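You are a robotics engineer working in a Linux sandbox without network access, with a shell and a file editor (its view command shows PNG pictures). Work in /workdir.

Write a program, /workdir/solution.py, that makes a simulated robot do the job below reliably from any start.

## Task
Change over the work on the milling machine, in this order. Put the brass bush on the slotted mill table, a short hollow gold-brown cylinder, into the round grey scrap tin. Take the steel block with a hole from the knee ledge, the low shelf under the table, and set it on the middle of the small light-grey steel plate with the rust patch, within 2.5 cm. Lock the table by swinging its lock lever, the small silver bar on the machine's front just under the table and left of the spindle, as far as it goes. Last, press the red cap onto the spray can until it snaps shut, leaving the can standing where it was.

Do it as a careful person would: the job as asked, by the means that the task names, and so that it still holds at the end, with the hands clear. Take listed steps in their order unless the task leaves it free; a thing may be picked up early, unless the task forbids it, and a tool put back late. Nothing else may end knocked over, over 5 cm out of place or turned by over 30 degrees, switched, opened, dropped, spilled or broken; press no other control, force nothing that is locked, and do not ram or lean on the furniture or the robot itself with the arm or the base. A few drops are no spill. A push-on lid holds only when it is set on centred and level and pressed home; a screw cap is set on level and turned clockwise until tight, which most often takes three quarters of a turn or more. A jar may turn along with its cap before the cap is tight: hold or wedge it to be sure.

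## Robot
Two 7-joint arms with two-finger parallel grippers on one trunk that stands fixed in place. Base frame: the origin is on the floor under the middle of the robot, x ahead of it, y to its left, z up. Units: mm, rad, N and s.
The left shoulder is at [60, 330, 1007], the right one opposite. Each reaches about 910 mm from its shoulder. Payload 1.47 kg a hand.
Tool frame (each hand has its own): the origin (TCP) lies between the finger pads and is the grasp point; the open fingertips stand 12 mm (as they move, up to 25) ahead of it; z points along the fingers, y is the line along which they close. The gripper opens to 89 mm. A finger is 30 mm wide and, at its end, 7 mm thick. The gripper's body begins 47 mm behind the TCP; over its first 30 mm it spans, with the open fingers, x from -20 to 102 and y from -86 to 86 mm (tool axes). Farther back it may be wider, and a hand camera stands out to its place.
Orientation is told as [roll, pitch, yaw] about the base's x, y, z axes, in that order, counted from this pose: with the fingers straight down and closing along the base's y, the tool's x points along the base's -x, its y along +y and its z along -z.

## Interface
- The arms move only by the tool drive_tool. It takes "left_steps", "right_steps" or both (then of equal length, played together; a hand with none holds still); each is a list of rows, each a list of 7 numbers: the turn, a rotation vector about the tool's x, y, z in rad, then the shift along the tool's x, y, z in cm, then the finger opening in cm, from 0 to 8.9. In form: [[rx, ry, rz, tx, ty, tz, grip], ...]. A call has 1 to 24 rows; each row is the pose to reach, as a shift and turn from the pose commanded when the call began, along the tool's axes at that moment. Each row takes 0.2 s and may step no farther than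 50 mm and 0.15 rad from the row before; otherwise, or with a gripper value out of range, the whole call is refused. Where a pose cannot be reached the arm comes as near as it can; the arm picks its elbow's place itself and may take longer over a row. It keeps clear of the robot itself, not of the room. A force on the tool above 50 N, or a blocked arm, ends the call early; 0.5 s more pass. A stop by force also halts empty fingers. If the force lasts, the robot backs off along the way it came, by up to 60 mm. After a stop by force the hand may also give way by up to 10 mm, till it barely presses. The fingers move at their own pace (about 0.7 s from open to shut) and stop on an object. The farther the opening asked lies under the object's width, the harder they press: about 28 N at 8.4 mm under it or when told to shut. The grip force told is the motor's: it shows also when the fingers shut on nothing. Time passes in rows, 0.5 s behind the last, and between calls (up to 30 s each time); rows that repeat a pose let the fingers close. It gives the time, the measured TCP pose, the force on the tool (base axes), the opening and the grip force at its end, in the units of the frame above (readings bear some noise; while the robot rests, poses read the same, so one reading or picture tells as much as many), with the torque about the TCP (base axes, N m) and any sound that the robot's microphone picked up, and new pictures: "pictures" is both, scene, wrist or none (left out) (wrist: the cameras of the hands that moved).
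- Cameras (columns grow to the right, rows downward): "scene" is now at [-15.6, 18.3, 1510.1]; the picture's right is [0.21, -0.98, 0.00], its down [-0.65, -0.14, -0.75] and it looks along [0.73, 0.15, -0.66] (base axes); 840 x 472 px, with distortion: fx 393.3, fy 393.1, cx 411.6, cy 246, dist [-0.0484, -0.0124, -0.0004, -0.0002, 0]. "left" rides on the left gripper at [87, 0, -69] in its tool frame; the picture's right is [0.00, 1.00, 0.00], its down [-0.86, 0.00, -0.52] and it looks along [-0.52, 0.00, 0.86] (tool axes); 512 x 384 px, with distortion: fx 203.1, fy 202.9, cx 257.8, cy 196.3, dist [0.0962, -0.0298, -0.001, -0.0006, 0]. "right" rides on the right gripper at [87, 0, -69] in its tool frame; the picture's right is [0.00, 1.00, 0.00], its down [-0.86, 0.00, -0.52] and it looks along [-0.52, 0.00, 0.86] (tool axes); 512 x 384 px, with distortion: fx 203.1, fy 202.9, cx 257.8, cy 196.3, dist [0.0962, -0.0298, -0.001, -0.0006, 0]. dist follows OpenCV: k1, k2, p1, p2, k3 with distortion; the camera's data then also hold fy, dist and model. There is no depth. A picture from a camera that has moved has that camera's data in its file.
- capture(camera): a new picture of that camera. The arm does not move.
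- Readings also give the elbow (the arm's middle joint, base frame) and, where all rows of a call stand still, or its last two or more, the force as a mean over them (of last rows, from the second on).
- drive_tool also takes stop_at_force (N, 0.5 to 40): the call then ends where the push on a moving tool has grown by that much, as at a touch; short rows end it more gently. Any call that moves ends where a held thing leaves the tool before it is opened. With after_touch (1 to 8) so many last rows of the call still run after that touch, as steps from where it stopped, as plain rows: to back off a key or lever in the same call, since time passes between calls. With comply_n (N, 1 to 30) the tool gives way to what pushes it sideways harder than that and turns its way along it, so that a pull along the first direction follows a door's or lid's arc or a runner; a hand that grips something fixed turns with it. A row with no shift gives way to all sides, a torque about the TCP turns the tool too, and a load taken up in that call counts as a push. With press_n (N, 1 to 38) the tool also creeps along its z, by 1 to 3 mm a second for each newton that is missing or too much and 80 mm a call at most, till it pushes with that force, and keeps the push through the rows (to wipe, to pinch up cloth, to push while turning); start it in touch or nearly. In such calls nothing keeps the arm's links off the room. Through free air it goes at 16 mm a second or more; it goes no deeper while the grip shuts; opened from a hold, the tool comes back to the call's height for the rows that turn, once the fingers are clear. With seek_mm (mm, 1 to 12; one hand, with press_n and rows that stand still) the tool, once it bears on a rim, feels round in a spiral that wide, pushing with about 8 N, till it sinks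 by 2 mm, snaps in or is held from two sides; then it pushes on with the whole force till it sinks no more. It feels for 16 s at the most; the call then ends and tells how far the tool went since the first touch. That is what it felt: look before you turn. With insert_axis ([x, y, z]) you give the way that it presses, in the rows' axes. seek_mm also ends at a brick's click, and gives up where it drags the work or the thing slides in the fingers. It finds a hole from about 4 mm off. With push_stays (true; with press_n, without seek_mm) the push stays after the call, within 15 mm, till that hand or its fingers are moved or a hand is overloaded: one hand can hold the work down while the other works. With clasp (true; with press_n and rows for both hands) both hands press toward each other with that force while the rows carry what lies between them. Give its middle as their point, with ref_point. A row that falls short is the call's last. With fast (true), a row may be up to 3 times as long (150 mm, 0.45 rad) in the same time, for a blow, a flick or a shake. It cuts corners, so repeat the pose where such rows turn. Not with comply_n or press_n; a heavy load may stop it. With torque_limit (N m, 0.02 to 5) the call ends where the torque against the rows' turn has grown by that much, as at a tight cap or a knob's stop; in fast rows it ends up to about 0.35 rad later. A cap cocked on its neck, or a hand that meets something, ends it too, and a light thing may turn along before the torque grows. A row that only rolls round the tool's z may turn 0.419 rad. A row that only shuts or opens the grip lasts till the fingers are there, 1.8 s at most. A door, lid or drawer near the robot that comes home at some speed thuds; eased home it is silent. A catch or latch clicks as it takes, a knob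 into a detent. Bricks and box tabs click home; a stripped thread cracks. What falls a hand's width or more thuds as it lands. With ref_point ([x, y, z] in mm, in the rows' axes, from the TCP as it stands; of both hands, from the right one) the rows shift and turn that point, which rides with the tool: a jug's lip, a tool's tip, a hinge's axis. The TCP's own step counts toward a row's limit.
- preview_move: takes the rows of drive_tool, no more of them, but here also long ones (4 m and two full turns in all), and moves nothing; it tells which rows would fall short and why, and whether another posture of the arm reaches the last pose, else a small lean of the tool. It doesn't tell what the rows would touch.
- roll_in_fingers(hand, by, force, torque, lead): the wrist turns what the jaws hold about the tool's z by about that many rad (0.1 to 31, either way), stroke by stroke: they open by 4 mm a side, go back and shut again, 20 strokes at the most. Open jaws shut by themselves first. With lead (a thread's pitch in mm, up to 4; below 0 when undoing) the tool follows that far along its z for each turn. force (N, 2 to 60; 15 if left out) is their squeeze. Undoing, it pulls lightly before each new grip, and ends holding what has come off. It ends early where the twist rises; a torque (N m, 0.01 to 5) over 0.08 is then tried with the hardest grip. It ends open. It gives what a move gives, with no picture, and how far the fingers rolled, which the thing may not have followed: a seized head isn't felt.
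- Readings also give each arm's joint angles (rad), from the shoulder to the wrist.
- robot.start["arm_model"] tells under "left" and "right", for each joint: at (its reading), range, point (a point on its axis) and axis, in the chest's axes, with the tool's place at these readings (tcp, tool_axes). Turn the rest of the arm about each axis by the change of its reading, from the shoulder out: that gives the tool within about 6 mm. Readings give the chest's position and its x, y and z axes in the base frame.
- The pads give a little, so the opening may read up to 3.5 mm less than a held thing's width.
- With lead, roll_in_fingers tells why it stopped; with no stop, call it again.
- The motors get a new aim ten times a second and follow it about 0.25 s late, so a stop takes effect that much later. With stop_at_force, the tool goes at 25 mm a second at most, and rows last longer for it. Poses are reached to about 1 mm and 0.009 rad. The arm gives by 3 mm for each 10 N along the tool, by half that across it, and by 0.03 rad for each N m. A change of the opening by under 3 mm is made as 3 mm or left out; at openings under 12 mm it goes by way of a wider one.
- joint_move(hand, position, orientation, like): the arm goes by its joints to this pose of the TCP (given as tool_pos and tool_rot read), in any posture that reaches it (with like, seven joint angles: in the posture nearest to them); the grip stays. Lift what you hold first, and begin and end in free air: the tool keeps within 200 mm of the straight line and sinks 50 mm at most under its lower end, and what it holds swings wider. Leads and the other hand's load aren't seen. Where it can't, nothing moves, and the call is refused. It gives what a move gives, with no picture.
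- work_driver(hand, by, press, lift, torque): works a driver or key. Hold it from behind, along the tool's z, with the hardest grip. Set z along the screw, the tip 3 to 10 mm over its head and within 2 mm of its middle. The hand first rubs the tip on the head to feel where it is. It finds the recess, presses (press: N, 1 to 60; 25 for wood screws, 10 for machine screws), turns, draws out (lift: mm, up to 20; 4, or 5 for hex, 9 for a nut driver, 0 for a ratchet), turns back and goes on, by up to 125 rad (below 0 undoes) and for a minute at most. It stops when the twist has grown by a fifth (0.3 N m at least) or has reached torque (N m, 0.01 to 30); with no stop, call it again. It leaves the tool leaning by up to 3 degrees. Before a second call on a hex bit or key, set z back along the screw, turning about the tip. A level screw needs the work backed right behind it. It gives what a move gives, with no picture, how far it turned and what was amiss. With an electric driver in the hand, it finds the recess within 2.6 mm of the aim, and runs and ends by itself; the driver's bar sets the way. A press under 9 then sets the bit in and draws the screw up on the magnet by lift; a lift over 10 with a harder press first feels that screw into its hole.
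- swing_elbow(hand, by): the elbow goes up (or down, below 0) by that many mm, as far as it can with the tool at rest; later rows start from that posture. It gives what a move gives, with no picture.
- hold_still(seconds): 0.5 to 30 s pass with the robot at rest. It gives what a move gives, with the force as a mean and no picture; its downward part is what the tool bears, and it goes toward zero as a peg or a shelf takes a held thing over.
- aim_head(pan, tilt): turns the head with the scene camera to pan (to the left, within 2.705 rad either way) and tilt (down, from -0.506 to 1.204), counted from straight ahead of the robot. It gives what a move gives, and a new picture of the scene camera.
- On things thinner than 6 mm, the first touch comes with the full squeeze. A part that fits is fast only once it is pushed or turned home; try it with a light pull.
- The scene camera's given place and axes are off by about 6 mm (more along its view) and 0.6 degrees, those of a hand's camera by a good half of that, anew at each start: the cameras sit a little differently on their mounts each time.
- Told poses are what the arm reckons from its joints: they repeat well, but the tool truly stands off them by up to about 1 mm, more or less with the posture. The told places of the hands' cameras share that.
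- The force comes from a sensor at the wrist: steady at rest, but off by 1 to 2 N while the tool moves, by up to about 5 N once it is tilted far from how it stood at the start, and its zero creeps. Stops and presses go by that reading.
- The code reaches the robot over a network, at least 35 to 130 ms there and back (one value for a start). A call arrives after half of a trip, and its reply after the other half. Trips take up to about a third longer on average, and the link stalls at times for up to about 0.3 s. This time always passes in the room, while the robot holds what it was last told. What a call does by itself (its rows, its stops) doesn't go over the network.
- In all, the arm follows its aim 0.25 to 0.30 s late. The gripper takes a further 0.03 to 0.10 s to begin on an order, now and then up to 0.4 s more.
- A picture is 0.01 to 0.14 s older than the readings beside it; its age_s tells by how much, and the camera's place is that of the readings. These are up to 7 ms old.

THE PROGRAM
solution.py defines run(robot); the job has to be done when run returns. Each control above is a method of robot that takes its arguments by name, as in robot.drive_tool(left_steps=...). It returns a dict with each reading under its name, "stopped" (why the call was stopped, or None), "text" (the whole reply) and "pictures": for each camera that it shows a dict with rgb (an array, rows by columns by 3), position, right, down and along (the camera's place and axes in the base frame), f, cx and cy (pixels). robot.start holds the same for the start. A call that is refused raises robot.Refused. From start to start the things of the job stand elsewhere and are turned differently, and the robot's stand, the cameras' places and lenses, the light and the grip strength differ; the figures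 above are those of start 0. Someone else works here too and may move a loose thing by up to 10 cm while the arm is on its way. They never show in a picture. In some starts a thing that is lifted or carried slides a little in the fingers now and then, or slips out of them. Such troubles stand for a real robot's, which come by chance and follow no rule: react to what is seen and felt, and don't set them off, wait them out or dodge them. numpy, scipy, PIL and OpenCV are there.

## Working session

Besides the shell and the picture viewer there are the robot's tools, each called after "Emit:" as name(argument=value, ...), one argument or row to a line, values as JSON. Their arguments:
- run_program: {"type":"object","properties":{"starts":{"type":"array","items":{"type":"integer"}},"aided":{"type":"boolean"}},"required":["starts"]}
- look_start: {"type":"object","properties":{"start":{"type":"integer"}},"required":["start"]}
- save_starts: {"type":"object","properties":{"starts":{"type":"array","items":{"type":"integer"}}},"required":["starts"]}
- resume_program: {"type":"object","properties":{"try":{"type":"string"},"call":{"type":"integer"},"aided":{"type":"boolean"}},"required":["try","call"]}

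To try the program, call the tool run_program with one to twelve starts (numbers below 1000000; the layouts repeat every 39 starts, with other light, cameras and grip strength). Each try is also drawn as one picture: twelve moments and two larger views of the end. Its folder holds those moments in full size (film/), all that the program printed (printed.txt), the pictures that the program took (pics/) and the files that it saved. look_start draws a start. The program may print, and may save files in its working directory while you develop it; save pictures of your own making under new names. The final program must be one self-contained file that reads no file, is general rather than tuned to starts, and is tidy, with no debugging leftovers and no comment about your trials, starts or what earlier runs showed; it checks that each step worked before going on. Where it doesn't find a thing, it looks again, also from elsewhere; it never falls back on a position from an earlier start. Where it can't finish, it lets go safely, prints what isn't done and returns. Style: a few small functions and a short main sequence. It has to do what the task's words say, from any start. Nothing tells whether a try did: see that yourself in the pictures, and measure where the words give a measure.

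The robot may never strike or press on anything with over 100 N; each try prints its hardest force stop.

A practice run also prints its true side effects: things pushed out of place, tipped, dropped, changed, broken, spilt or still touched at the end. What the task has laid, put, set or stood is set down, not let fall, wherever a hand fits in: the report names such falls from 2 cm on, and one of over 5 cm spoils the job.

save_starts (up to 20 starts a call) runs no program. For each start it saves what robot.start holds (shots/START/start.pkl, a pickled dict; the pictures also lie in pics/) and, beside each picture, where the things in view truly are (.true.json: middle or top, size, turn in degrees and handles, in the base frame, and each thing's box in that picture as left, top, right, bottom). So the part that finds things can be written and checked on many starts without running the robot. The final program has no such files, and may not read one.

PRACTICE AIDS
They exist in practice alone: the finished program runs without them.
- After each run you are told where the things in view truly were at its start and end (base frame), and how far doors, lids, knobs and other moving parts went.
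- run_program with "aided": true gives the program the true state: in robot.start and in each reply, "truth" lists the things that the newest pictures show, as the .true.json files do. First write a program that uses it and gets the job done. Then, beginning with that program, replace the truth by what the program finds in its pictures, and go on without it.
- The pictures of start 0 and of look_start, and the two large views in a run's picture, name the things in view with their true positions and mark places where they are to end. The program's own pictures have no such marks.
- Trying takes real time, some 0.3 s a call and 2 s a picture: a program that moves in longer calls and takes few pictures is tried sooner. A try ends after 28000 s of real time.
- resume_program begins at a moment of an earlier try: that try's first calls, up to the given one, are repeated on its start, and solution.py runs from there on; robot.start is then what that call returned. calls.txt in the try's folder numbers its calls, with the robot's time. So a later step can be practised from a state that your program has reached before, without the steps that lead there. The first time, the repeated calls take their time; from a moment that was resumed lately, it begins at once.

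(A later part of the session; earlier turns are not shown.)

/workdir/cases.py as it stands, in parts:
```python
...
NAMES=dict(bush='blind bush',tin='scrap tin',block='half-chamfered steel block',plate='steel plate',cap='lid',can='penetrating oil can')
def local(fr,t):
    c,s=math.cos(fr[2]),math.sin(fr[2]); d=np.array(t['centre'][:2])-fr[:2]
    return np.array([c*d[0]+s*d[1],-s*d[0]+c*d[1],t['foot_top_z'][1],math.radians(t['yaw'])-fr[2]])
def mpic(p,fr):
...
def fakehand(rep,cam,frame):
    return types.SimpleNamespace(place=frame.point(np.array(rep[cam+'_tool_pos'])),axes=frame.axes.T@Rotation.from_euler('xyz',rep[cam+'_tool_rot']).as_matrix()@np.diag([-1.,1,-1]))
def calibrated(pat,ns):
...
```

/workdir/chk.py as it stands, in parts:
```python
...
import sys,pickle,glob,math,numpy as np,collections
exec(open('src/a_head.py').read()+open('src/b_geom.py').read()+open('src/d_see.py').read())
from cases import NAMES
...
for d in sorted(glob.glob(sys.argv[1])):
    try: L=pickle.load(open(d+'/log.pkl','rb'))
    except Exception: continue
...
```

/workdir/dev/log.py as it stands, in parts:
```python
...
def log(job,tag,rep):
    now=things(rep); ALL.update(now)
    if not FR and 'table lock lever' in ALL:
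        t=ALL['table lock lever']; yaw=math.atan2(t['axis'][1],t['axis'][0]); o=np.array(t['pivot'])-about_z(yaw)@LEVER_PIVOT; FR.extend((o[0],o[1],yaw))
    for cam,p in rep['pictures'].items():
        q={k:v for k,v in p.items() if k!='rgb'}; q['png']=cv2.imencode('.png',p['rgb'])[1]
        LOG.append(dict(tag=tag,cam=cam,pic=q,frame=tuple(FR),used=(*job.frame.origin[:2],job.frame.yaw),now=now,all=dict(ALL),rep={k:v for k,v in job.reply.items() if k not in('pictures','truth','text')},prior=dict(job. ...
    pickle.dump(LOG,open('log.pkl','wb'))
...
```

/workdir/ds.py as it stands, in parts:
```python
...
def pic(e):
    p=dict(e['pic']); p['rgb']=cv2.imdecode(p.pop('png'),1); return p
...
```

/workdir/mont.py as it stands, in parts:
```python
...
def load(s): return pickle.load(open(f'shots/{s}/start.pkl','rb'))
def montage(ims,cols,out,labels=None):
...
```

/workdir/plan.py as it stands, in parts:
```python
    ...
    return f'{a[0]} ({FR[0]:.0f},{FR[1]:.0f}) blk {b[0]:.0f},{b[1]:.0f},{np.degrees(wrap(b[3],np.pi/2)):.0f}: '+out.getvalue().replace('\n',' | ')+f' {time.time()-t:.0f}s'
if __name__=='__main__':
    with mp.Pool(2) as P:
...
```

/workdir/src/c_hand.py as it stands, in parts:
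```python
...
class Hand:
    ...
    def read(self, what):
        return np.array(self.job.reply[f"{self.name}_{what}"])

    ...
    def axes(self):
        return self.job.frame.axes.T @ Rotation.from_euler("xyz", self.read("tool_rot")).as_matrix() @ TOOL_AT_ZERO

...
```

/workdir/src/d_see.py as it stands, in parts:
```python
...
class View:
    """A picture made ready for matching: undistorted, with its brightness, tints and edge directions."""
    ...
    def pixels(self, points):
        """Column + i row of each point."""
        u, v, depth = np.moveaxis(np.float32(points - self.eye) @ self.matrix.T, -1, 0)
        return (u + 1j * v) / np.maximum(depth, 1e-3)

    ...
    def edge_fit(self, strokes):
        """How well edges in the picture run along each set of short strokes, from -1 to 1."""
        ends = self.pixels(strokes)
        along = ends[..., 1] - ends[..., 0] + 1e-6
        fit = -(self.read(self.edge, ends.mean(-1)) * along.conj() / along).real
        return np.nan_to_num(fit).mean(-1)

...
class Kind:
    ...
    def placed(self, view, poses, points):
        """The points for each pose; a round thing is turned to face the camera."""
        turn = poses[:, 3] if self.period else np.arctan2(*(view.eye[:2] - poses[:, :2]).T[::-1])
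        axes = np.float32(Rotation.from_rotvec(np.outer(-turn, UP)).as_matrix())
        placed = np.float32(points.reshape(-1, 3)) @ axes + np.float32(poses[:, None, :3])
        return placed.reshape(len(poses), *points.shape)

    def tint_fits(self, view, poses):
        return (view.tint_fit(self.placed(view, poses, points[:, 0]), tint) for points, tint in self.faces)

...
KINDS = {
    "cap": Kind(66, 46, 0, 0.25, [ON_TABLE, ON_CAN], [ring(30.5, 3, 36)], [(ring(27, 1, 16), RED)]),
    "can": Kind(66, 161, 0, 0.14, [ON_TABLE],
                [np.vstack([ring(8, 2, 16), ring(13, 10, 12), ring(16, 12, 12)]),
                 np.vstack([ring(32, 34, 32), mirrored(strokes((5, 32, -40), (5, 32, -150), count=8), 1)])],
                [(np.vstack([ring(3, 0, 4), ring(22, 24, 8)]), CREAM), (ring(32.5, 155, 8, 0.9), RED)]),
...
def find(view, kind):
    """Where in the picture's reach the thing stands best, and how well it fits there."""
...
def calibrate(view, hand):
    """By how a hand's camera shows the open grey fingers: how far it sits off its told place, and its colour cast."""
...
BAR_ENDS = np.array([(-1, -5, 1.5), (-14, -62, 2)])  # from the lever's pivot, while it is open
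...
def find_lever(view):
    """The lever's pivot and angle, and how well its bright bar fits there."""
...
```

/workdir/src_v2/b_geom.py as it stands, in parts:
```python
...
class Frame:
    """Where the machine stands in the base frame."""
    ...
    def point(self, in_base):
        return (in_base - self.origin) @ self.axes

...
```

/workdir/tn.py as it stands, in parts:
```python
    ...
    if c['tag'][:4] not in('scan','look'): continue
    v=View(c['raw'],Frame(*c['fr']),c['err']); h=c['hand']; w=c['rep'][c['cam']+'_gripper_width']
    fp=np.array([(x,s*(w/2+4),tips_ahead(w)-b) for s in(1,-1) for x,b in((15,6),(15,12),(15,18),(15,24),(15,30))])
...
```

Emit:
run_program(
  starts=[22,19,23,18,26,32,35,36],
  aided=true,
)

```text
start 22: the program ran to its end; ended at 268 s after 160 calls; force stops 0; side effects: none; picture: runs/021_start22/film.png
truly, at the start (base frame, mm): blind bush middle [565.0, 238.0, 978.0], turned -90.0 degrees; scrap tin middle [609.0, 368.0, 970.0], turned -171.0 degrees; half-chamfered steel block middle [441.0, 173.0, 747.0], turned 152.0 degrees; steel plate middle [565.0, 238.0, 948.0], turned -90.0 degrees; table lock lever middle [470.0, 165.0, 815.0], turned to 0.0 degrees (shut 0.0, open 70.0); penetrating oil can middle [691.0, -286.0, 1021.0], turned 93.0 degrees; quill lock lever middle [593.0, -98.0, 1332.0], turned to 0.0 degrees (shut 0.0, open 80.0); quill middle [625.0, 30.0, 1292.0], slid to -0.0 (shut 0.0, open 60.0); spindle middle [625.0, 30.0, 1168.0], turned to 0.0 degrees (shut 0.0, open 360.0); lid middle [505.0, -130.0, 963.0], turned -90.0 degrees
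truly, at the end (base frame, mm): blind bush middle [612.0, 369.0, 974.0], turned -76.0 degrees; scrap tin middle [609.0, 369.0, 970.0], turned -171.0 degrees; half-chamfered steel block middle [579.0, 238.0, 974.0], turned 80.0 degrees; steel plate middle [565.0, 238.0, 948.0], turned -90.0 degrees; table lock lever middle [470.0, 172.0, 806.0], turned to 70.0 degrees (shut 0.0, open 70.0); penetrating oil can middle [692.0, -286.0, 1021.0], turned 94.0 degrees; red tray middle [230.0, -920.0, 914.0], turned -91.0 degrees; green tray middle [-50.0, -920.0, 914.0], turned -89.0 degrees
truly, parts that move: table lock lever turns from 0 (shut) to 70 (open) degrees: 0 at the start, 0 to 70 on the way, 70 at the end; quill lock lever turns from 0 (shut) to 80 (open) degrees: 0 at the start, 0 to 0 on the way, 0 at the end; quill slides from 0 (shut) to 60 (open) mm: -0 at the start, -0 to -0 on the way, -0 at the end; spindle turns from 0 (shut) to 360 (open) degrees: 0 at the start, 0 to 0 on the way, 0 at the end; left table handwheel turns from 0 (shut) to 360 (open) degrees: 0 at the start, 0 to 0 on the way, 0 at the end; saddle lock lever turns from 0 (shut) to 70 (open) degrees: 0 at the start, 0 to 0 on the way, 0 at the end; mill table slides from -60 (shut) to 60 (open) mm: 0 at the start, 0 to 0 on the way, 0 at the end; right table handwheel turns from 0 (shut) to 360 (open) degrees: 0 at the start, 0 to 0 on the way, 0 at the end
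All done.

start 19: the program ran to its end; ended at 288 s after 162 calls; force stops 0; side effects: none; picture: runs/021_start19/film.png
truly, at the start (base frame, mm): blind bush middle [615.0, 305.0, 978.0], turned -90.0 degrees; scrap tin middle [595.0, 453.0, 970.0], turned -90.0 degrees; half-chamfered steel block middle [486.0, 224.0, 747.0], turned -123.0 degrees; steel plate middle [615.0, 305.0, 948.0], turned -90.0 degrees; table lock lever middle [520.0, 215.0, 815.0], turned to 0.0 degrees (shut 0.0, open 70.0); penetrating oil can middle [637.0, -260.0, 1021.0], turned 0.0 degrees; quill lock lever middle [643.0, -48.0, 1332.0], turned to 0.0 degrees (shut 0.0, open 80.0); lid middle [555.0, -80.0, 963.0], turned -90.0 degrees; spindle middle [675.0, 80.0, 1168.0], turned to 0.0 degrees (shut 0.0, open 360.0); quill middle [675.0, 80.0, 1292.0], slid to -0.0 (shut 0.0, open 60.0); mill table middle [649.0, 104.0, 911.0], slid to 0.0 (shut -60.0, open 60.0); saddle lock lever middle [513.0, -122.0, 805.0], turned to 0.0 degrees (shut 0.0, open 70.0); flat file middle [681.0, -326.0, 947.0], turned -94.0 degrees
truly, at the end (base frame, mm): blind bush middle [595.0, 455.0, 974.0], turned -77.0 degrees; scrap tin middle [595.0, 454.0, 970.0], turned -90.0 degrees; half-chamfered steel block middle [614.0, 303.0, 974.0], turned -131.0 degrees; steel plate middle [615.0, 305.0, 948.0], turned -90.0 degrees; table lock lever middle [520.0, 222.0, 806.0], turned to 70.0 degrees (shut 0.0, open 70.0); penetrating oil can middle [637.0, -261.0, 1021.0], turned 0.0 degrees; raw steel block middle [235.0, -790.0, 922.0], turned -98.0 degrees; red tray middle [280.0, -870.0, 914.0], turned -91.0 degrees; green tray middle [0.0, -870.0, 914.0],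 turned -89.0 degrees; plug gauge middle [-176.0, -799.0, 908.0], turned -75.0 degrees
truly, parts that move: table lock lever turns from 0 (shut) to 70 (open) degrees: 0 at the start, 0 to 70 on the way, 70 at the end; quill lock lever turns from 0 (shut) to 80 (open) degrees: 0 at the start, 0 to 0 on the way, 0 at the end; spindle turns from 0 (shut) to 360 (open) degrees: 0 at the start, 0 to 0 on the way, 0 at the end; quill slides from 0 (shut) to 60 (open) mm: -0 at the start, -0 to -0 on the way, -0 at the end; mill table slides from -60 (shut) to 60 (open) mm: 0 at the start, 0 to 0 on the way, 0 at the end; saddle lock lever turns from 0 (shut) to 70 (open) degrees: 0 at the start, 0 to 0 on the way, 0 at the end; left table handwheel turns from 0 (shut) to 360 (open) degrees: 0 at the start, 0 to 0 on the way, 0 at the end; right table handwheel turns from 0 (shut) to 360 (open) degrees: 0 at the start, 0 to 0 on the way, 0 at the end
All done.

start 23: the program ran to its end; ended at 264 s after 162 calls; force stops 0; side effects: none; picture: runs/021_start23/film.png
truly, at the start (base frame, mm): blind bush middle [765.0, 227.0, 978.0], turned -90.0 degrees; scrap tin middle [745.0, 376.0, 970.0], turned -90.0 degrees; half-chamfered steel block middle [579.0, 167.0, 746.0], turned -174.0 degrees; steel plate middle [765.0, 227.0, 948.0], turned -90.0 degrees; table lock lever middle [670.0, 165.0, 815.0], turned to 0.0 degrees (shut 0.0, open 70.0); penetrating oil can middle [725.0, -228.0, 1021.0], turned -68.0 degrees; mains switch middle [658.0, -25.0, 1422.0], turned to 90.0 degrees (shut 0.0, open 90.0); speed dial middle [658.0, -25.0, 1475.0], turned to 0.0 degrees (shut -50.0, open 50.0); lid middle [705.0, -130.0, 963.0], turned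 -90.0 degrees; quill lock lever middle [793.0, -98.0, 1332.0], turned to 0.0 degrees (shut 0.0, open 80.0); stop button middle [661.0, -55.0, 1540.0], slid to -0.0 (shut 0.0, open 5.0); start button middle [661.0, 5.0, 1540.0], slid to -0.0 (shut 0.0, open 5.0)
truly, at the end (base frame, mm): blind bush middle [743.0, 374.0, 974.0], turned -77.0 degrees; scrap tin middle [744.0, 375.0, 970.0], turned -90.0 degrees; half-chamfered steel block middle [764.0, 227.0, 974.0], turned 171.0 degrees; steel plate middle [765.0, 227.0, 948.0], turned -90.0 degrees; table lock lever middle [670.0, 172.0, 806.0], turned to 70.0 degrees (shut 0.0, open 70.0); penetrating oil can middle [724.0, -228.0, 1021.0], turned -68.0 degrees; green tray middle [150.0, -920.0, 914.0], turned -89.0 degrees; plug gauge middle [-26.0, -849.0, 908.0], turned -75.0 degrees
truly, parts that move: table lock lever turns from 0 (shut) to 70 (open) degrees: 0 at the start, 0 to 70 on the way, 70 at the end; mains switch turns from 0 (shut) to 90 (open) degrees: 90 at the start, 90 to 90 on the way, 90 at the end; speed dial turns from -50 (shut) to 50 (open) degrees: 0 at the start, 0 to 0 on the way, 0 at the end; quill lock lever turns from 0 (shut) to 80 (open) degrees: 0 at the start, 0 to 0 on the way, 0 at the end; stop button slides from 0 (shut) to 5 (open) mm: -0 at the start, -0 to -0 on the way, -0 at the end; start button slides from 0 (shut) to 5 (open) mm: -0 at the start, -0 to -0 on the way, -0 at the end; spindle turns from 0 (shut) to 360 (open) degrees: 0 at the start, 0 to 0 on the way, 0 at the end; quill slides from 0 (shut) to 60 (open) mm: -0 at the start, -0 to -0 on the way, -0 at the end
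All done.

start 18: the program ran to its end; ended at 278 s after 166 calls; force stops 0; side effects: none; picture: runs/021_start18/film.png
truly, at the start (base frame, mm): blind bush middle [615.0, 274.0, 978.0], turned -90.0 degrees; scrap tin middle [660.0, 433.0, 970.0], turned 174.0 degrees; half-chamfered steel block middle [455.0, 225.0, 746.0], turned -115.0 degrees; steel plate middle [615.0, 274.0, 948.0], turned -90.0 degrees; table lock lever middle [520.0, 215.0, 815.0], turned to 0.0 degrees (shut 0.0, open 70.0); penetrating oil can middle [536.0, -174.0, 1021.0], turned -162.0 degrees; mains switch middle [508.0, 25.0, 1422.0], turned to 90.0 degrees (shut 0.0, open 90.0); speed dial middle [508.0, 25.0, 1475.0], turned to 0.0 degrees (shut -50.0, open 50.0); lid middle [555.0, -80.0, 963.0], turned -90.0 degrees; spindle middle [675.0, 80.0, 1168.0], turned to 0.0 degrees (shut 0.0, open 360.0); quill middle [675.0, 80.0, 1292.0], slid to -0.0 (shut 0.0, open 60.0)
truly, at the end (base frame, mm): blind bush middle [662.0, 435.0, 974.0], turned -74.0 degrees; scrap tin middle [660.0, 434.0, 970.0], turned 174.0 degrees; half-chamfered steel block middle [620.0, 274.0, 974.0], turned -133.0 degrees; steel plate middle [615.0, 274.0, 948.0], turned -90.0 degrees; table lock lever middle [520.0, 222.0, 806.0], turned to 70.0 degrees (shut 0.0, open 70.0); penetrating oil can middle [536.0, -174.0, 1021.0], turned -162.0 degrees; raw steel block middle [235.0, -790.0, 922.0], turned -98.0 degrees; red tray middle [280.0, -870.0, 914.0], turned -91.0 degrees; green tray middle [0.0, -870.0, 914.0], turned -89.0 degrees
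truly, parts that move: table lock lever turns from 0 (shut) to 70 (open) degrees: 0 at the start, 0 to 70 on the way, 70 at the end; mains switch turns from 0 (shut) to 90 (open) degrees: 90 at the start, 90 to 90 on the way, 90 at the end; speed dial turns from -50 (shut) to 50 (open) degrees: 0 at the start, 0 to 0 on the way, 0 at the end; spindle turns from 0 (shut) to 360 (open) degrees: 0 at the start, 0 to 0 on the way, 0 at the end; quill slides from 0 (shut) to 60 (open) mm: -0 at the start, -0 to -0 on the way, -0 at the end; saddle lock lever turns from 0 (shut) to 70 (open) degrees: 0 at the start, 0 to 0 on the way, 0 at the end; mill table slides from -60 (shut) to 60 (open) mm: 0 at the start, 0 to 0 on the way, 0 at the end; feed lever turns from 0 (shut) to 66 (open) degrees: -0 at the start, -0 to -0 on the way, -0 at the end
All done.

start 26: the program ran to its end; ended at 245 s after 148 calls; force stops 0; side effects: none; picture: runs/021_start26/film.png
truly, at the start (base frame, mm): blind bush middle [665.0, 304.0, 978.0], turned -90.0 degrees; scrap tin middle [648.0, 414.0, 970.0], turned 92.0 degrees; half-chamfered steel block middle [492.0, 215.0, 746.0], turned -76.0 degrees; steel plate middle [665.0, 304.0, 948.0], turned -90.0 degrees; table lock lever middle [570.0, 215.0, 815.0], turned to 0.0 degrees (shut 0.0, open 70.0); penetrating oil can middle [646.0, -222.0, 1021.0], turned -69.0 degrees; mains switch middle [558.0, 25.0, 1422.0], turned to 90.0 degrees (shut 0.0, open 90.0); speed dial middle [558.0, 25.0, 1475.0], turned to 0.0 degrees (shut -50.0, open 50.0); quill lock lever middle [693.0, -48.0, 1332.0], turned to 0.0 degrees (shut 0.0, open 80.0); lid middle [605.0, -80.0, 963.0], turned -90.0 degrees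; quill middle [725.0, 80.0, 1292.0], slid to -0.0 (shut 0.0, open 60.0); spindle middle [725.0, 80.0, 1168.0], turned to 0.0 degrees (shut 0.0, open 360.0)
truly, at the end (base frame, mm): blind bush middle [649.0, 411.0, 974.0], turned -79.0 degrees; scrap tin middle [648.0, 412.0, 970.0], turned 92.0 degrees; half-chamfered steel block middle [667.0, 303.0, 974.0], turned -92.0 degrees; steel plate middle [665.0, 304.0, 948.0], turned -90.0 degrees; table lock lever middle [570.0, 222.0, 806.0], turned to 70.0 degrees (shut 0.0, open 70.0); penetrating oil can middle [647.0, -223.0, 1021.0], turned -69.0 degrees; green tray middle [50.0, -870.0, 914.0], turned -89.0 degrees; red tray middle [330.0, -870.0, 914.0], turned -91.0 degrees; plug gauge middle [-126.0, -799.0, 908.0], turned -75.0 degrees
truly, parts that move: table lock lever turns from 0 (shut) to 70 (open) degrees: 0 at the start, 0 to 70 on the way, 70 at the end; mains switch turns from 0 (shut) to 90 (open) degrees: 90 at the start, 90 to 90 on the way, 90 at the end; speed dial turns from -50 (shut) to 50 (open) degrees: 0 at the start, 0 to 0 on the way, 0 at the end; quill lock lever turns from 0 (shut) to 80 (open) degrees: 0 at the start, 0 to 0 on the way, 0 at the end; quill slides from 0 (shut) to 60 (open) mm: -0 at the start, -0 to -0 on the way, -0 at the end; spindle turns from 0 (shut) to 360 (open) degrees: 0 at the start, 0 to 0 on the way, 0 at the end; saddle lock lever turns from 0 (shut) to 70 (open) degrees: 0 at the start, 0 to 0 on the way, 0 at the end; mill table slides from -60 (shut) to 60 (open) mm: 0 at the start, 0 to 0 on the way, 0 at the end
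All done.

start 32: the program ran to its end; ended at 267 s after 156 calls; force stops 0; side effects: none; picture: runs/021_start32/film.png
truly, at the start (base frame, mm): blind bush middle [615.0, 246.0, 978.0], turned -90.0 degrees; scrap tin middle [593.0, 364.0, 970.0], turned 15.0 degrees; half-chamfered steel block middle [487.0, 169.0, 747.0], turned 95.0 degrees; steel plate middle [615.0, 246.0, 948.0], turned -90.0 degrees; table lock lever middle [520.0, 165.0, 815.0], turned to 0.0 degrees (shut 0.0, open 70.0); penetrating oil can middle [693.0, -218.0, 1021.0], turned 54.0 degrees; mains switch middle [508.0, -25.0, 1422.0], turned to 90.0 degrees (shut 0.0, open 90.0); quill lock lever middle [643.0, -98.0, 1332.0], turned to 0.0 degrees (shut 0.0, open 80.0); speed dial middle [508.0, -25.0, 1475.0], turned to 0.0 degrees (shut -50.0, open 50.0); lid middle [555.0, -130.0, 963.0], turned -90.0 degrees; quill middle [675.0, 30.0, 1292.0], slid to -0.0 (shut 0.0, open 60.0); spindle middle [675.0, 30.0, 1168.0], turned to 0.0 degrees (shut 0.0, open 360.0)
truly, at the end (base frame, mm): blind bush middle [594.0, 362.0, 974.0], turned -74.0 degrees; scrap tin middle [593.0, 363.0, 970.0], turned 14.0 degrees; half-chamfered steel block middle [615.0, 245.0, 974.0], turned 136.0 degrees; steel plate middle [615.0, 246.0, 948.0], turned -90.0 degrees; table lock lever middle [520.0, 172.0, 806.0], turned to 70.0 degrees (shut 0.0, open 70.0); penetrating oil can middle [693.0, -218.0, 1021.0], turned 54.0 degrees; raw steel block middle [323.0, -840.0, 922.0], turned -89.0 degrees; raw steel block middle [235.0, -920.0, 922.0], turned -95.0 degrees; red tray middle [280.0, -920.0, 914.0], turned -91.0 degrees; raw steel block middle [323.0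, -920.0, 922.0], turned -86.0 degrees; green tray middle [0.0, -920.0, 914.0], turned -89.0 degrees; raw steel block middle [235.0, -1000.0, 922.0], turned -92.0 degrees; raw steel block middle [323.0, -1000.0, 922.0], turned -83.0 degrees
truly, parts that move: table lock lever turns from 0 (shut) to 70 (open) degrees: 0 at the start, 0 to 70 on the way, 70 at the end; mains switch turns from 0 (shut) to 90 (open) degrees: 90 at the start, 90 to 90 on the way, 90 at the end; quill lock lever turns from 0 (shut) to 80 (open) degrees: 0 at the start, 0 to 0 on the way, 0 at the end; speed dial turns from -50 (shut) to 50 (open) degrees: 0 at the start, 0 to 0 on the way, 0 at the end; quill slides from 0 (shut) to 60 (open) mm: -0 at the start, -0 to -0 on the way, -0 at the end; spindle turns from 0 (shut) to 360 (open) degrees: 0 at the start, 0 to 0 on the way, 0 at the end; left table handwheel turns from 0 (shut) to 360 (open) degrees: 0 at the start, 0 to 0 on the way, 0 at the end; saddle lock lever turns from 0 (shut) to 70 (open) degrees: 0 at the start, 0 to 0 on the way, 0 at the end
All done.

start 35: the program ran to its end; ended at 246 s after 144 calls; force stops 0; side effects: none; picture: runs/021_start35/film.png
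truly, at the start (base frame, mm): blind bush middle [715.0, 252.0, 978.0], turned -90.0 degrees; scrap tin middle [761.0, 399.0, 970.0], turned 96.0 degrees; half-chamfered steel block middle [582.0, 168.0, 747.0], turned -96.0 degrees; steel plate middle [715.0, 252.0, 948.0], turned -90.0 degrees; table lock lever middle [620.0, 165.0, 815.0], turned to 0.0 degrees (shut 0.0, open 70.0); penetrating oil can middle [811.0, -266.0, 1021.0], turned -53.0 degrees; quill lock lever middle [743.0, -98.0, 1332.0], turned to 0.0 degrees (shut 0.0, open 80.0)
truly, at the end (base frame, mm): blind bush middle [760.0, 401.0, 974.0], turned -78.0 degrees; scrap tin middle [760.0, 400.0, 970.0], turned 96.0 degrees; half-chamfered steel block middle [716.0, 251.0, 974.0], turned -97.0 degrees; steel plate middle [715.0, 252.0, 948.0], turned -90.0 degrees; table lock lever middle [620.0, 172.0, 806.0], turned to 70.0 degrees (shut 0.0, open 70.0); penetrating oil can middle [811.0, -266.0, 1021.0], turned -53.0 degrees; green tray middle [100.0, -920.0, 914.0], turned -89.0 degrees; plug gauge middle [-76.0, -849.0, 908.0], turned -75.0 degrees
truly, parts that move: table lock lever turns from 0 (shut) to 70 (open) degrees: 0 at the start, 0 to 70 on the way, 70 at the end; quill lock lever turns from 0 (shut) to 80 (open) degrees: 0 at the start, 0 to 0 on the way, 0 at the end; spindle turns from 0 (shut) to 360 (open) degrees: 0 at the start, 0 to 0 on the way, 0 at the end; quill slides from 0 (shut) to 60 (open) mm: -0 at the start, -0 to -0 on the way, -0 at the end; saddle lock lever turns from 0 (shut) to 70 (open) degrees: 0 at the start, 0 to 0 on the way, 0 at the end; mill table slides from -60 (shut) to 60 (open) mm: 0 at the start, 0 to 0 on the way, 0 at the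 end; right table handwheel turns from 0 (shut) to 360 (open) degrees: 0 at the start, 0 to 0 on the way, 0 at the end; left table handwheel turns from 0 (shut) to 360 (open) degrees: 0 at the start, 0 to 0 on the way, 0 at the end
All done.

start 36: the program ran to its end; ended at 256 s after 152 calls; force stops 0; side effects: none; picture: runs/021_start36/film.png
truly, at the start (base frame, mm): blind bush middle [665.0, 246.0, 978.0], turned -90.0 degrees; scrap tin middle [706.0, 389.0, 970.0], turned 40.0 degrees; half-chamfered steel block middle [468.0, 171.0, 746.0], turned 2.0 degrees; steel plate middle [665.0, 246.0, 948.0], turned -90.0 degrees; table lock lever middle [570.0, 165.0, 815.0], turned to 0.0 degrees (shut 0.0, open 70.0); penetrating oil can middle [757.0, -243.0, 1021.0], turned 172.0 degrees; quill lock lever middle [693.0, -98.0, 1332.0], turned to 0.0 degrees (shut 0.0, open 80.0); lid middle [605.0, -130.0, 963.0], turned -90.0 degrees; quill middle [725.0, 30.0, 1292.0], slid to -0.0 (shut 0.0, open 60.0); spindle middle [725.0, 30.0, 1168.0], turned to 0.0 degrees (shut 0.0, open 360.0)
truly, at the end (base frame, mm): blind bush middle [707.0, 392.0, 974.0], turned -76.0 degrees; scrap tin middle [706.0, 390.0, 970.0], turned 40.0 degrees; half-chamfered steel block middle [665.0, 247.0, 974.0], turned 44.0 degrees; steel plate middle [665.0, 246.0, 948.0], turned -90.0 degrees; table lock lever middle [570.0, 172.0, 806.0], turned to 70.0 degrees (shut 0.0, open 70.0); penetrating oil can middle [756.0, -243.0, 1021.0], turned 172.0 degrees; green tray middle [50.0, -920.0, 914.0], turned -89.0 degrees
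truly, parts that move: table lock lever turns from 0 (shut) to 70 (open) degrees: 0 at the start, 0 to 70 on the way, 70 at the end; quill lock lever turns from 0 (shut) to 80 (open) degrees: 0 at the start, 0 to 0 on the way, 0 at the end; quill slides from 0 (shut) to 60 (open) mm: -0 at the start, -0 to -0 on the way, -0 at the end; spindle turns from 0 (shut) to 360 (open) degrees: 0 at the start, 0 to 0 on the way, 0 at the end; saddle lock lever turns from 0 (shut) to 70 (open) degrees: 0 at the start, 0 to 0 on the way, 0 at the end; mill table slides from -60 (shut) to 60 (open) mm: 0 at the start, 0 to 0 on the way, 0 at the end; right table handwheel turns from 0 (shut) to 360 (open) degrees: 0 at the start, 0 to 0 on the way, 0 at the end; left table handwheel turns from 0 (shut) to 360 (open) degrees: 0 at the start, 0 to 0 on the way, 0 at the end
All done.
```

```bash
cd /workdir && export OMP_NUM_THREADS=1; python chk.py 'runs/021_*'; cat > lg.py <<'E'
import sys,pickle,math,numpy as np
exec(open('src/a_head.py').read()+open('src/b_geom.py').read())
from cases import NAMES; from ds import pic; from mont import montage
np.set_printoptions(suppress=True,precision=1,linewidth=170)
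L=pickle.load(open('runs/'+sys.argv[1].replace('_','_start')+'/log.pkl','rb')); idx=[i for i in eval(sys.argv[2]) if i<len(L)]
for i in idx:
    e=L[i]; U=Frame(*e['used']); r=e['rep']; c=e['cam']
    print(i,e['tag'],c,'t',r['clock'],'tcp',U.point(np.array(r[c+'_tool_pos'])).round(),'w',r[c+'_gripper_width'],*[f"| {n} {p[:3].round()} {f:.2f}"+(f" true {U.point(np.array(e['now'][NAMES[n]]['centre'],float)).round()} tilt {e['now'][NAMES[n]].get('tilt')}" if NAMES.get(n) in e['now'] and e['tag']!='scan' else '') for n,p,f in e['found'] if f>.2])
montage([pic(L[i])['rgb'] for i in idx],3,'v/a.png',idx)
E
python lg.py 021_22 'range(14,20)'
```

```text
held  block n=16 low [(0.63, '021_26:17'), (0.63, '021_18:17')] maxerr [2.5 2.2 3.2] false []
held  bush  n=16 low [(0.64, '021_32:8'), (0.65, '021_22:10')] maxerr [2.  2.5 3.4] false []
held  cap   n=16 low [(0.43, '021_23:26'), (0.46, '021_35:23')] maxerr [ 2.8  2.2 12.2] false []
lever lever n=16 low [(0.71, '021_19:21'), (0.72, '021_18:20')] maxerr [10.7 10.2  3.3] false []
look  block n=9 low [(0.51, '021_19:15'), (0.54, '021_18:14')] maxerr [2.2 2.1 3. ] false []
look  bush  n=9 low [(0.65, '021_19:7'), (0.77, '021_22:7')] maxerr [2.5 3.  0. ] false []
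look  can   n=8 low [(0.24, '021_26:24'), (0.35, '021_35:24')] maxerr [1.9 2.8 1. ] false []
look  cap   n=8 low [(0.47, '021_18:22'), (0.47, '021_35:22')] maxerr [2.2 2.5 1. ] false []
look  plate n=7 low [(0.29, '021_18:16'), (0.29, '021_19:17')] maxerr [3.1 2.7 0. ] false [(0.23, '021_22:16')]
look  tin   n=8 low [(0.29, '021_18:9'), (0.3, '021_36:9')] maxerr [3.  2.9 0. ] false []
scan  block n=16 low [(0.56, '021_22:18'), (0.57, '021_22:13')] maxerr [4.1 4.9 3. ] false [(0.26, '021_23:12'), (0.25, '021_22:12')]
scan  bush  n=16 low [(0.44, '021_26:6'), (0.48, '021_19:6')] maxerr [ 5.3  5.3 12. ] false []
scan  can   n=16 low [(0.18, '021_26:21'), (0.2, '021_26:5')] maxerr [3.6 4.4 1. ] false [(0.12, '021_23:29'), (0.12, '021_18:26')]
scan  cap   n=24 low [(0.23, '021_35:26'), (0.33, '021_36:26')] maxerr [6.6 5.6 1. ] false [(0.31, '021_26:26'), (0.3, '021_19:27')]
scan  plate n=33 low [(0.24, '021_23:18'), (0.33, '021_26:18')] maxerr [19.4  3.6  0. ] false [(0.19, '021_18:26'), (0.18, '021_18:21')]
scan  tin   n=33 low [(0.42, '021_36:11'), (0.43, '021_36:18')] maxerr [8.8 4.4 0. ] false [(0.29, '021_26:21'), (0.27, '021_19:22')]
frame err max [3.95 5.05 0.33]
14 look block left t 116.0 tcp [-211.  115.  817.] w 62.0 | block [-181.  145.  764.] 0.57 true [-184.  144.  747.] tilt 3
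15 held block left t 129.2 tcp [-240.  124. 1024.] w 42.0 | block [-231.  133. 1033.] 0.67 true [-233.  132. 1014.] tilt 3
16 look plate left t 131.4 tcp [-126.  188. 1021.] w 42.0 | plate [-44. 207. 956.] 0.23 true [-59. 209. 948.] tilt 0
17 held block left t 131.4 tcp [-126.  188. 1021.] w 42.0 | block [-112.  190. 1028.] 0.64 true [-114.  191. 1011.] tilt 3
18 scan left t 150.8 tcp [-240.  259. 1150.] w 88.8 | plate [-57. 208. 956.] 0.42 | tin [ -10.  341. 1000.] 0.44 | block [-44. 209. 992.] 0.56
19 lever right t 173.4 tcp [-250.   87.  848.] w 0.0 | lever [-156.  148.  815.] 0.98
```

View /workdir/v/a.png

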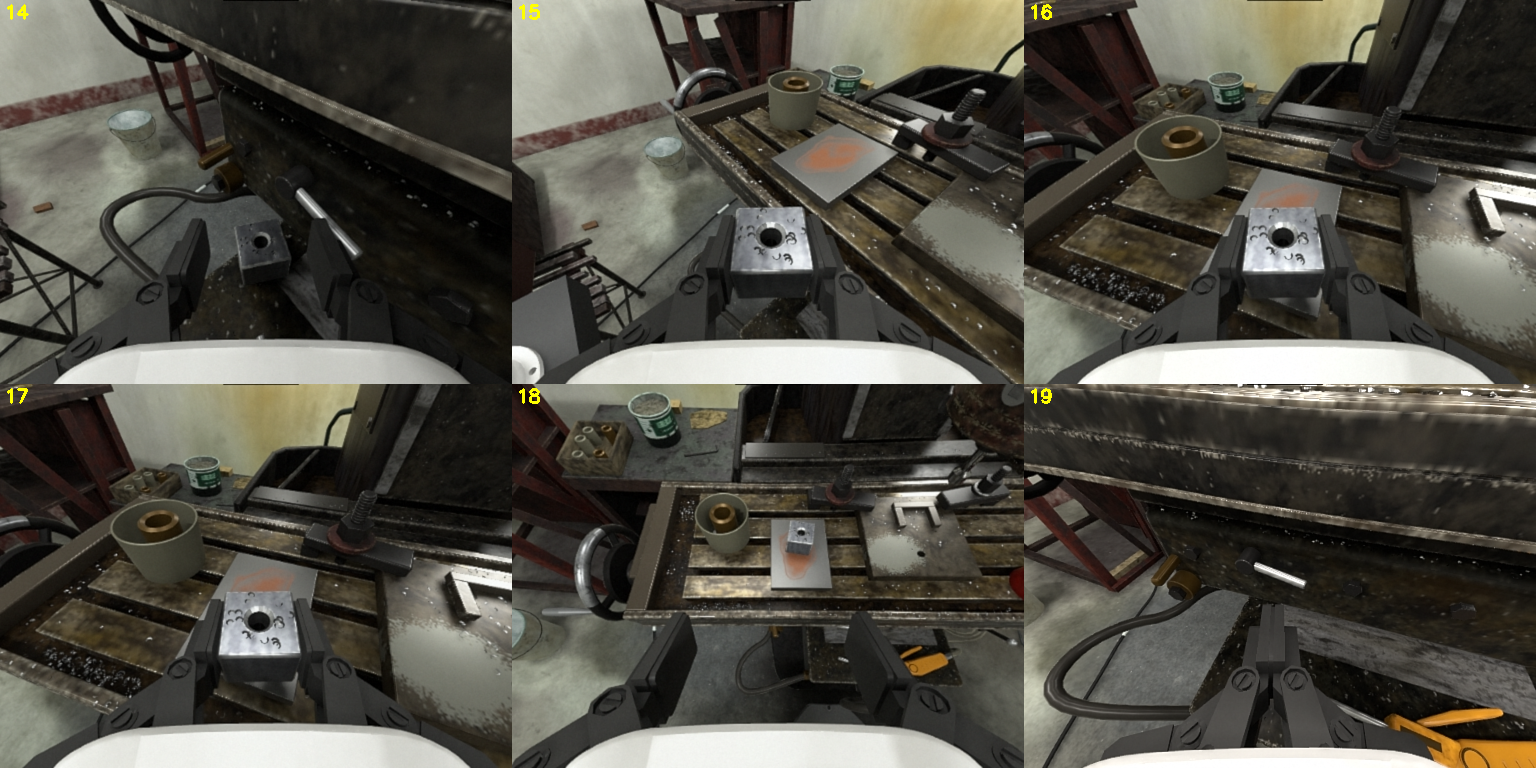

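```bash
cd /workdir && cat > ov.py <<'E'
"overlay logged fits: python ov.py 021_23:18:plate ..."
import sys,pickle
exec(open('src/a_head.py').read()+open('src/b_geom.py').read()+open('src/d_see.py').read())
from cases import NAMES,fakehand; from ds import pic; from mont import montage
np.set_printoptions(suppress=True,precision=2,linewidth=170)
def get(run,i):
    L=pickle.load(open('runs/'+run.replace('_','_start')+'/log.pkl','rb')); e=L[int(i)]; U=Frame(*e['used']); s=[x for x in L[:3] if x['cam']==e['cam']][0]
    err,cast=calibrate(View(pic(s),Frame()),fakehand(s['rep'],e['cam'],Frame())); h=fakehand(e['rep'],e['cam'],U)
    return e,U,View(pic(e),U,h.axes@err,cast),h
if __name__=='__main__':
  ims=[]
  for a in sys.argv[1:]:
    run,i,n=a.split(':'); e,U,v,h=get(run,i); P=pic(e); lens=np.array([[P["f"],0,P["cx"]],[0,P["fy"],P["cy"]],[0,0,1]])
    im=cv2.remap(P['rgb'],*cv2.initUndistortRectifyMap(lens,np.array(P['dist']),None,np.diag([2,2,1])@lens,(1024,768),5),cv2.INTER_CUBIC)
    if n=='lever':
        p,f=find_lever(v); pts=p[:3]+Rotation.from_rotvec([p[3],0,0]).apply(BAR_ENDS); print(a,p,f)
    else:
        k=KINDS[n]; p,f=find(v,k); t=e['all'].get(NAMES[n]); pts=k.placed(v,p[None],np.vstack(k.lines))[0,:,0]
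        print(a,e['tag'],p.round(1),round(float(f),2),'true',t and (U.point(np.array(t['centre'],float))[:2].round(),t['foot_top_z']),'tint',np.ravel(list(k.tint_fits(v,p[None]))),'edge',np.ravel([v.edge_fit(k.placed(v,p[None],l)) for l in k.lines]))
    for s in v.pixels(pts): cv2.circle(im,(int(s.real),int(s.imag)),1+(n=='lever'),(0,255,0),-1)
    u=v.pixels(p[:3]); x=int(np.clip(u.real-160,0,704)); y=int(np.clip(u.imag-130,0,468)); ims.append(im[y:y+300,x:x+320])
  montage(ims,4,'v/a.png',sys.argv[1:])
E
export OMP_NUM_THREADS=1; python ov.py 021_23:18:plate 021_26:18:plate 021_26:26:cap 021_19:27:cap 021_35:26:cap 021_26:21:can 021_19:21:lever 021_18:20:lever
```

```text
021_23:18:plate scan [-77.4 200.1 956.    0. ] 0.24 true (array([-58., 200.]), [940.0, 956.0]) tint [0.3  0.61] edge [0.56 0.43]
021_26:18:plate scan [-54.2 222.2 956.    0. ] 0.33 true (array([-57., 224.]), [940.0, 956.0]) tint [0.26 0.98] edge [0.62 0.56]
021_26:26:cap scan [ -17.4 -321.   986.     0. ] 0.31 true (array([ -72., -303.]), [1070.0, 1116.0]) tint [0.82] edge [0.35]
021_19:27:cap scan [  27.1 -376.   986.     0. ] 0.3 true (array([ -38., -344.]), [1070.0, 1116.0]) tint [0.69] edge [0.41]
021_35:26:cap scan [  32.8 -298.8 1116.     0. ] 0.23 true (array([  32., -299.]), [1070.0, 1116.0]) tint [0.36] edge [0.55]
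021_26:21:can scan [ -70.6 -303.1 1101.     0. ] 0.18 true (array([ -73., -302.]), [940.0, 1102.0]) tint [0.57 0.61] edge [0.16 0.48]
021_19:21:lever [-146.2   148.1   815.      1.23] 0.7099024
021_18:20:lever [-143.5   148.1   815.      1.19] 0.71673864
```

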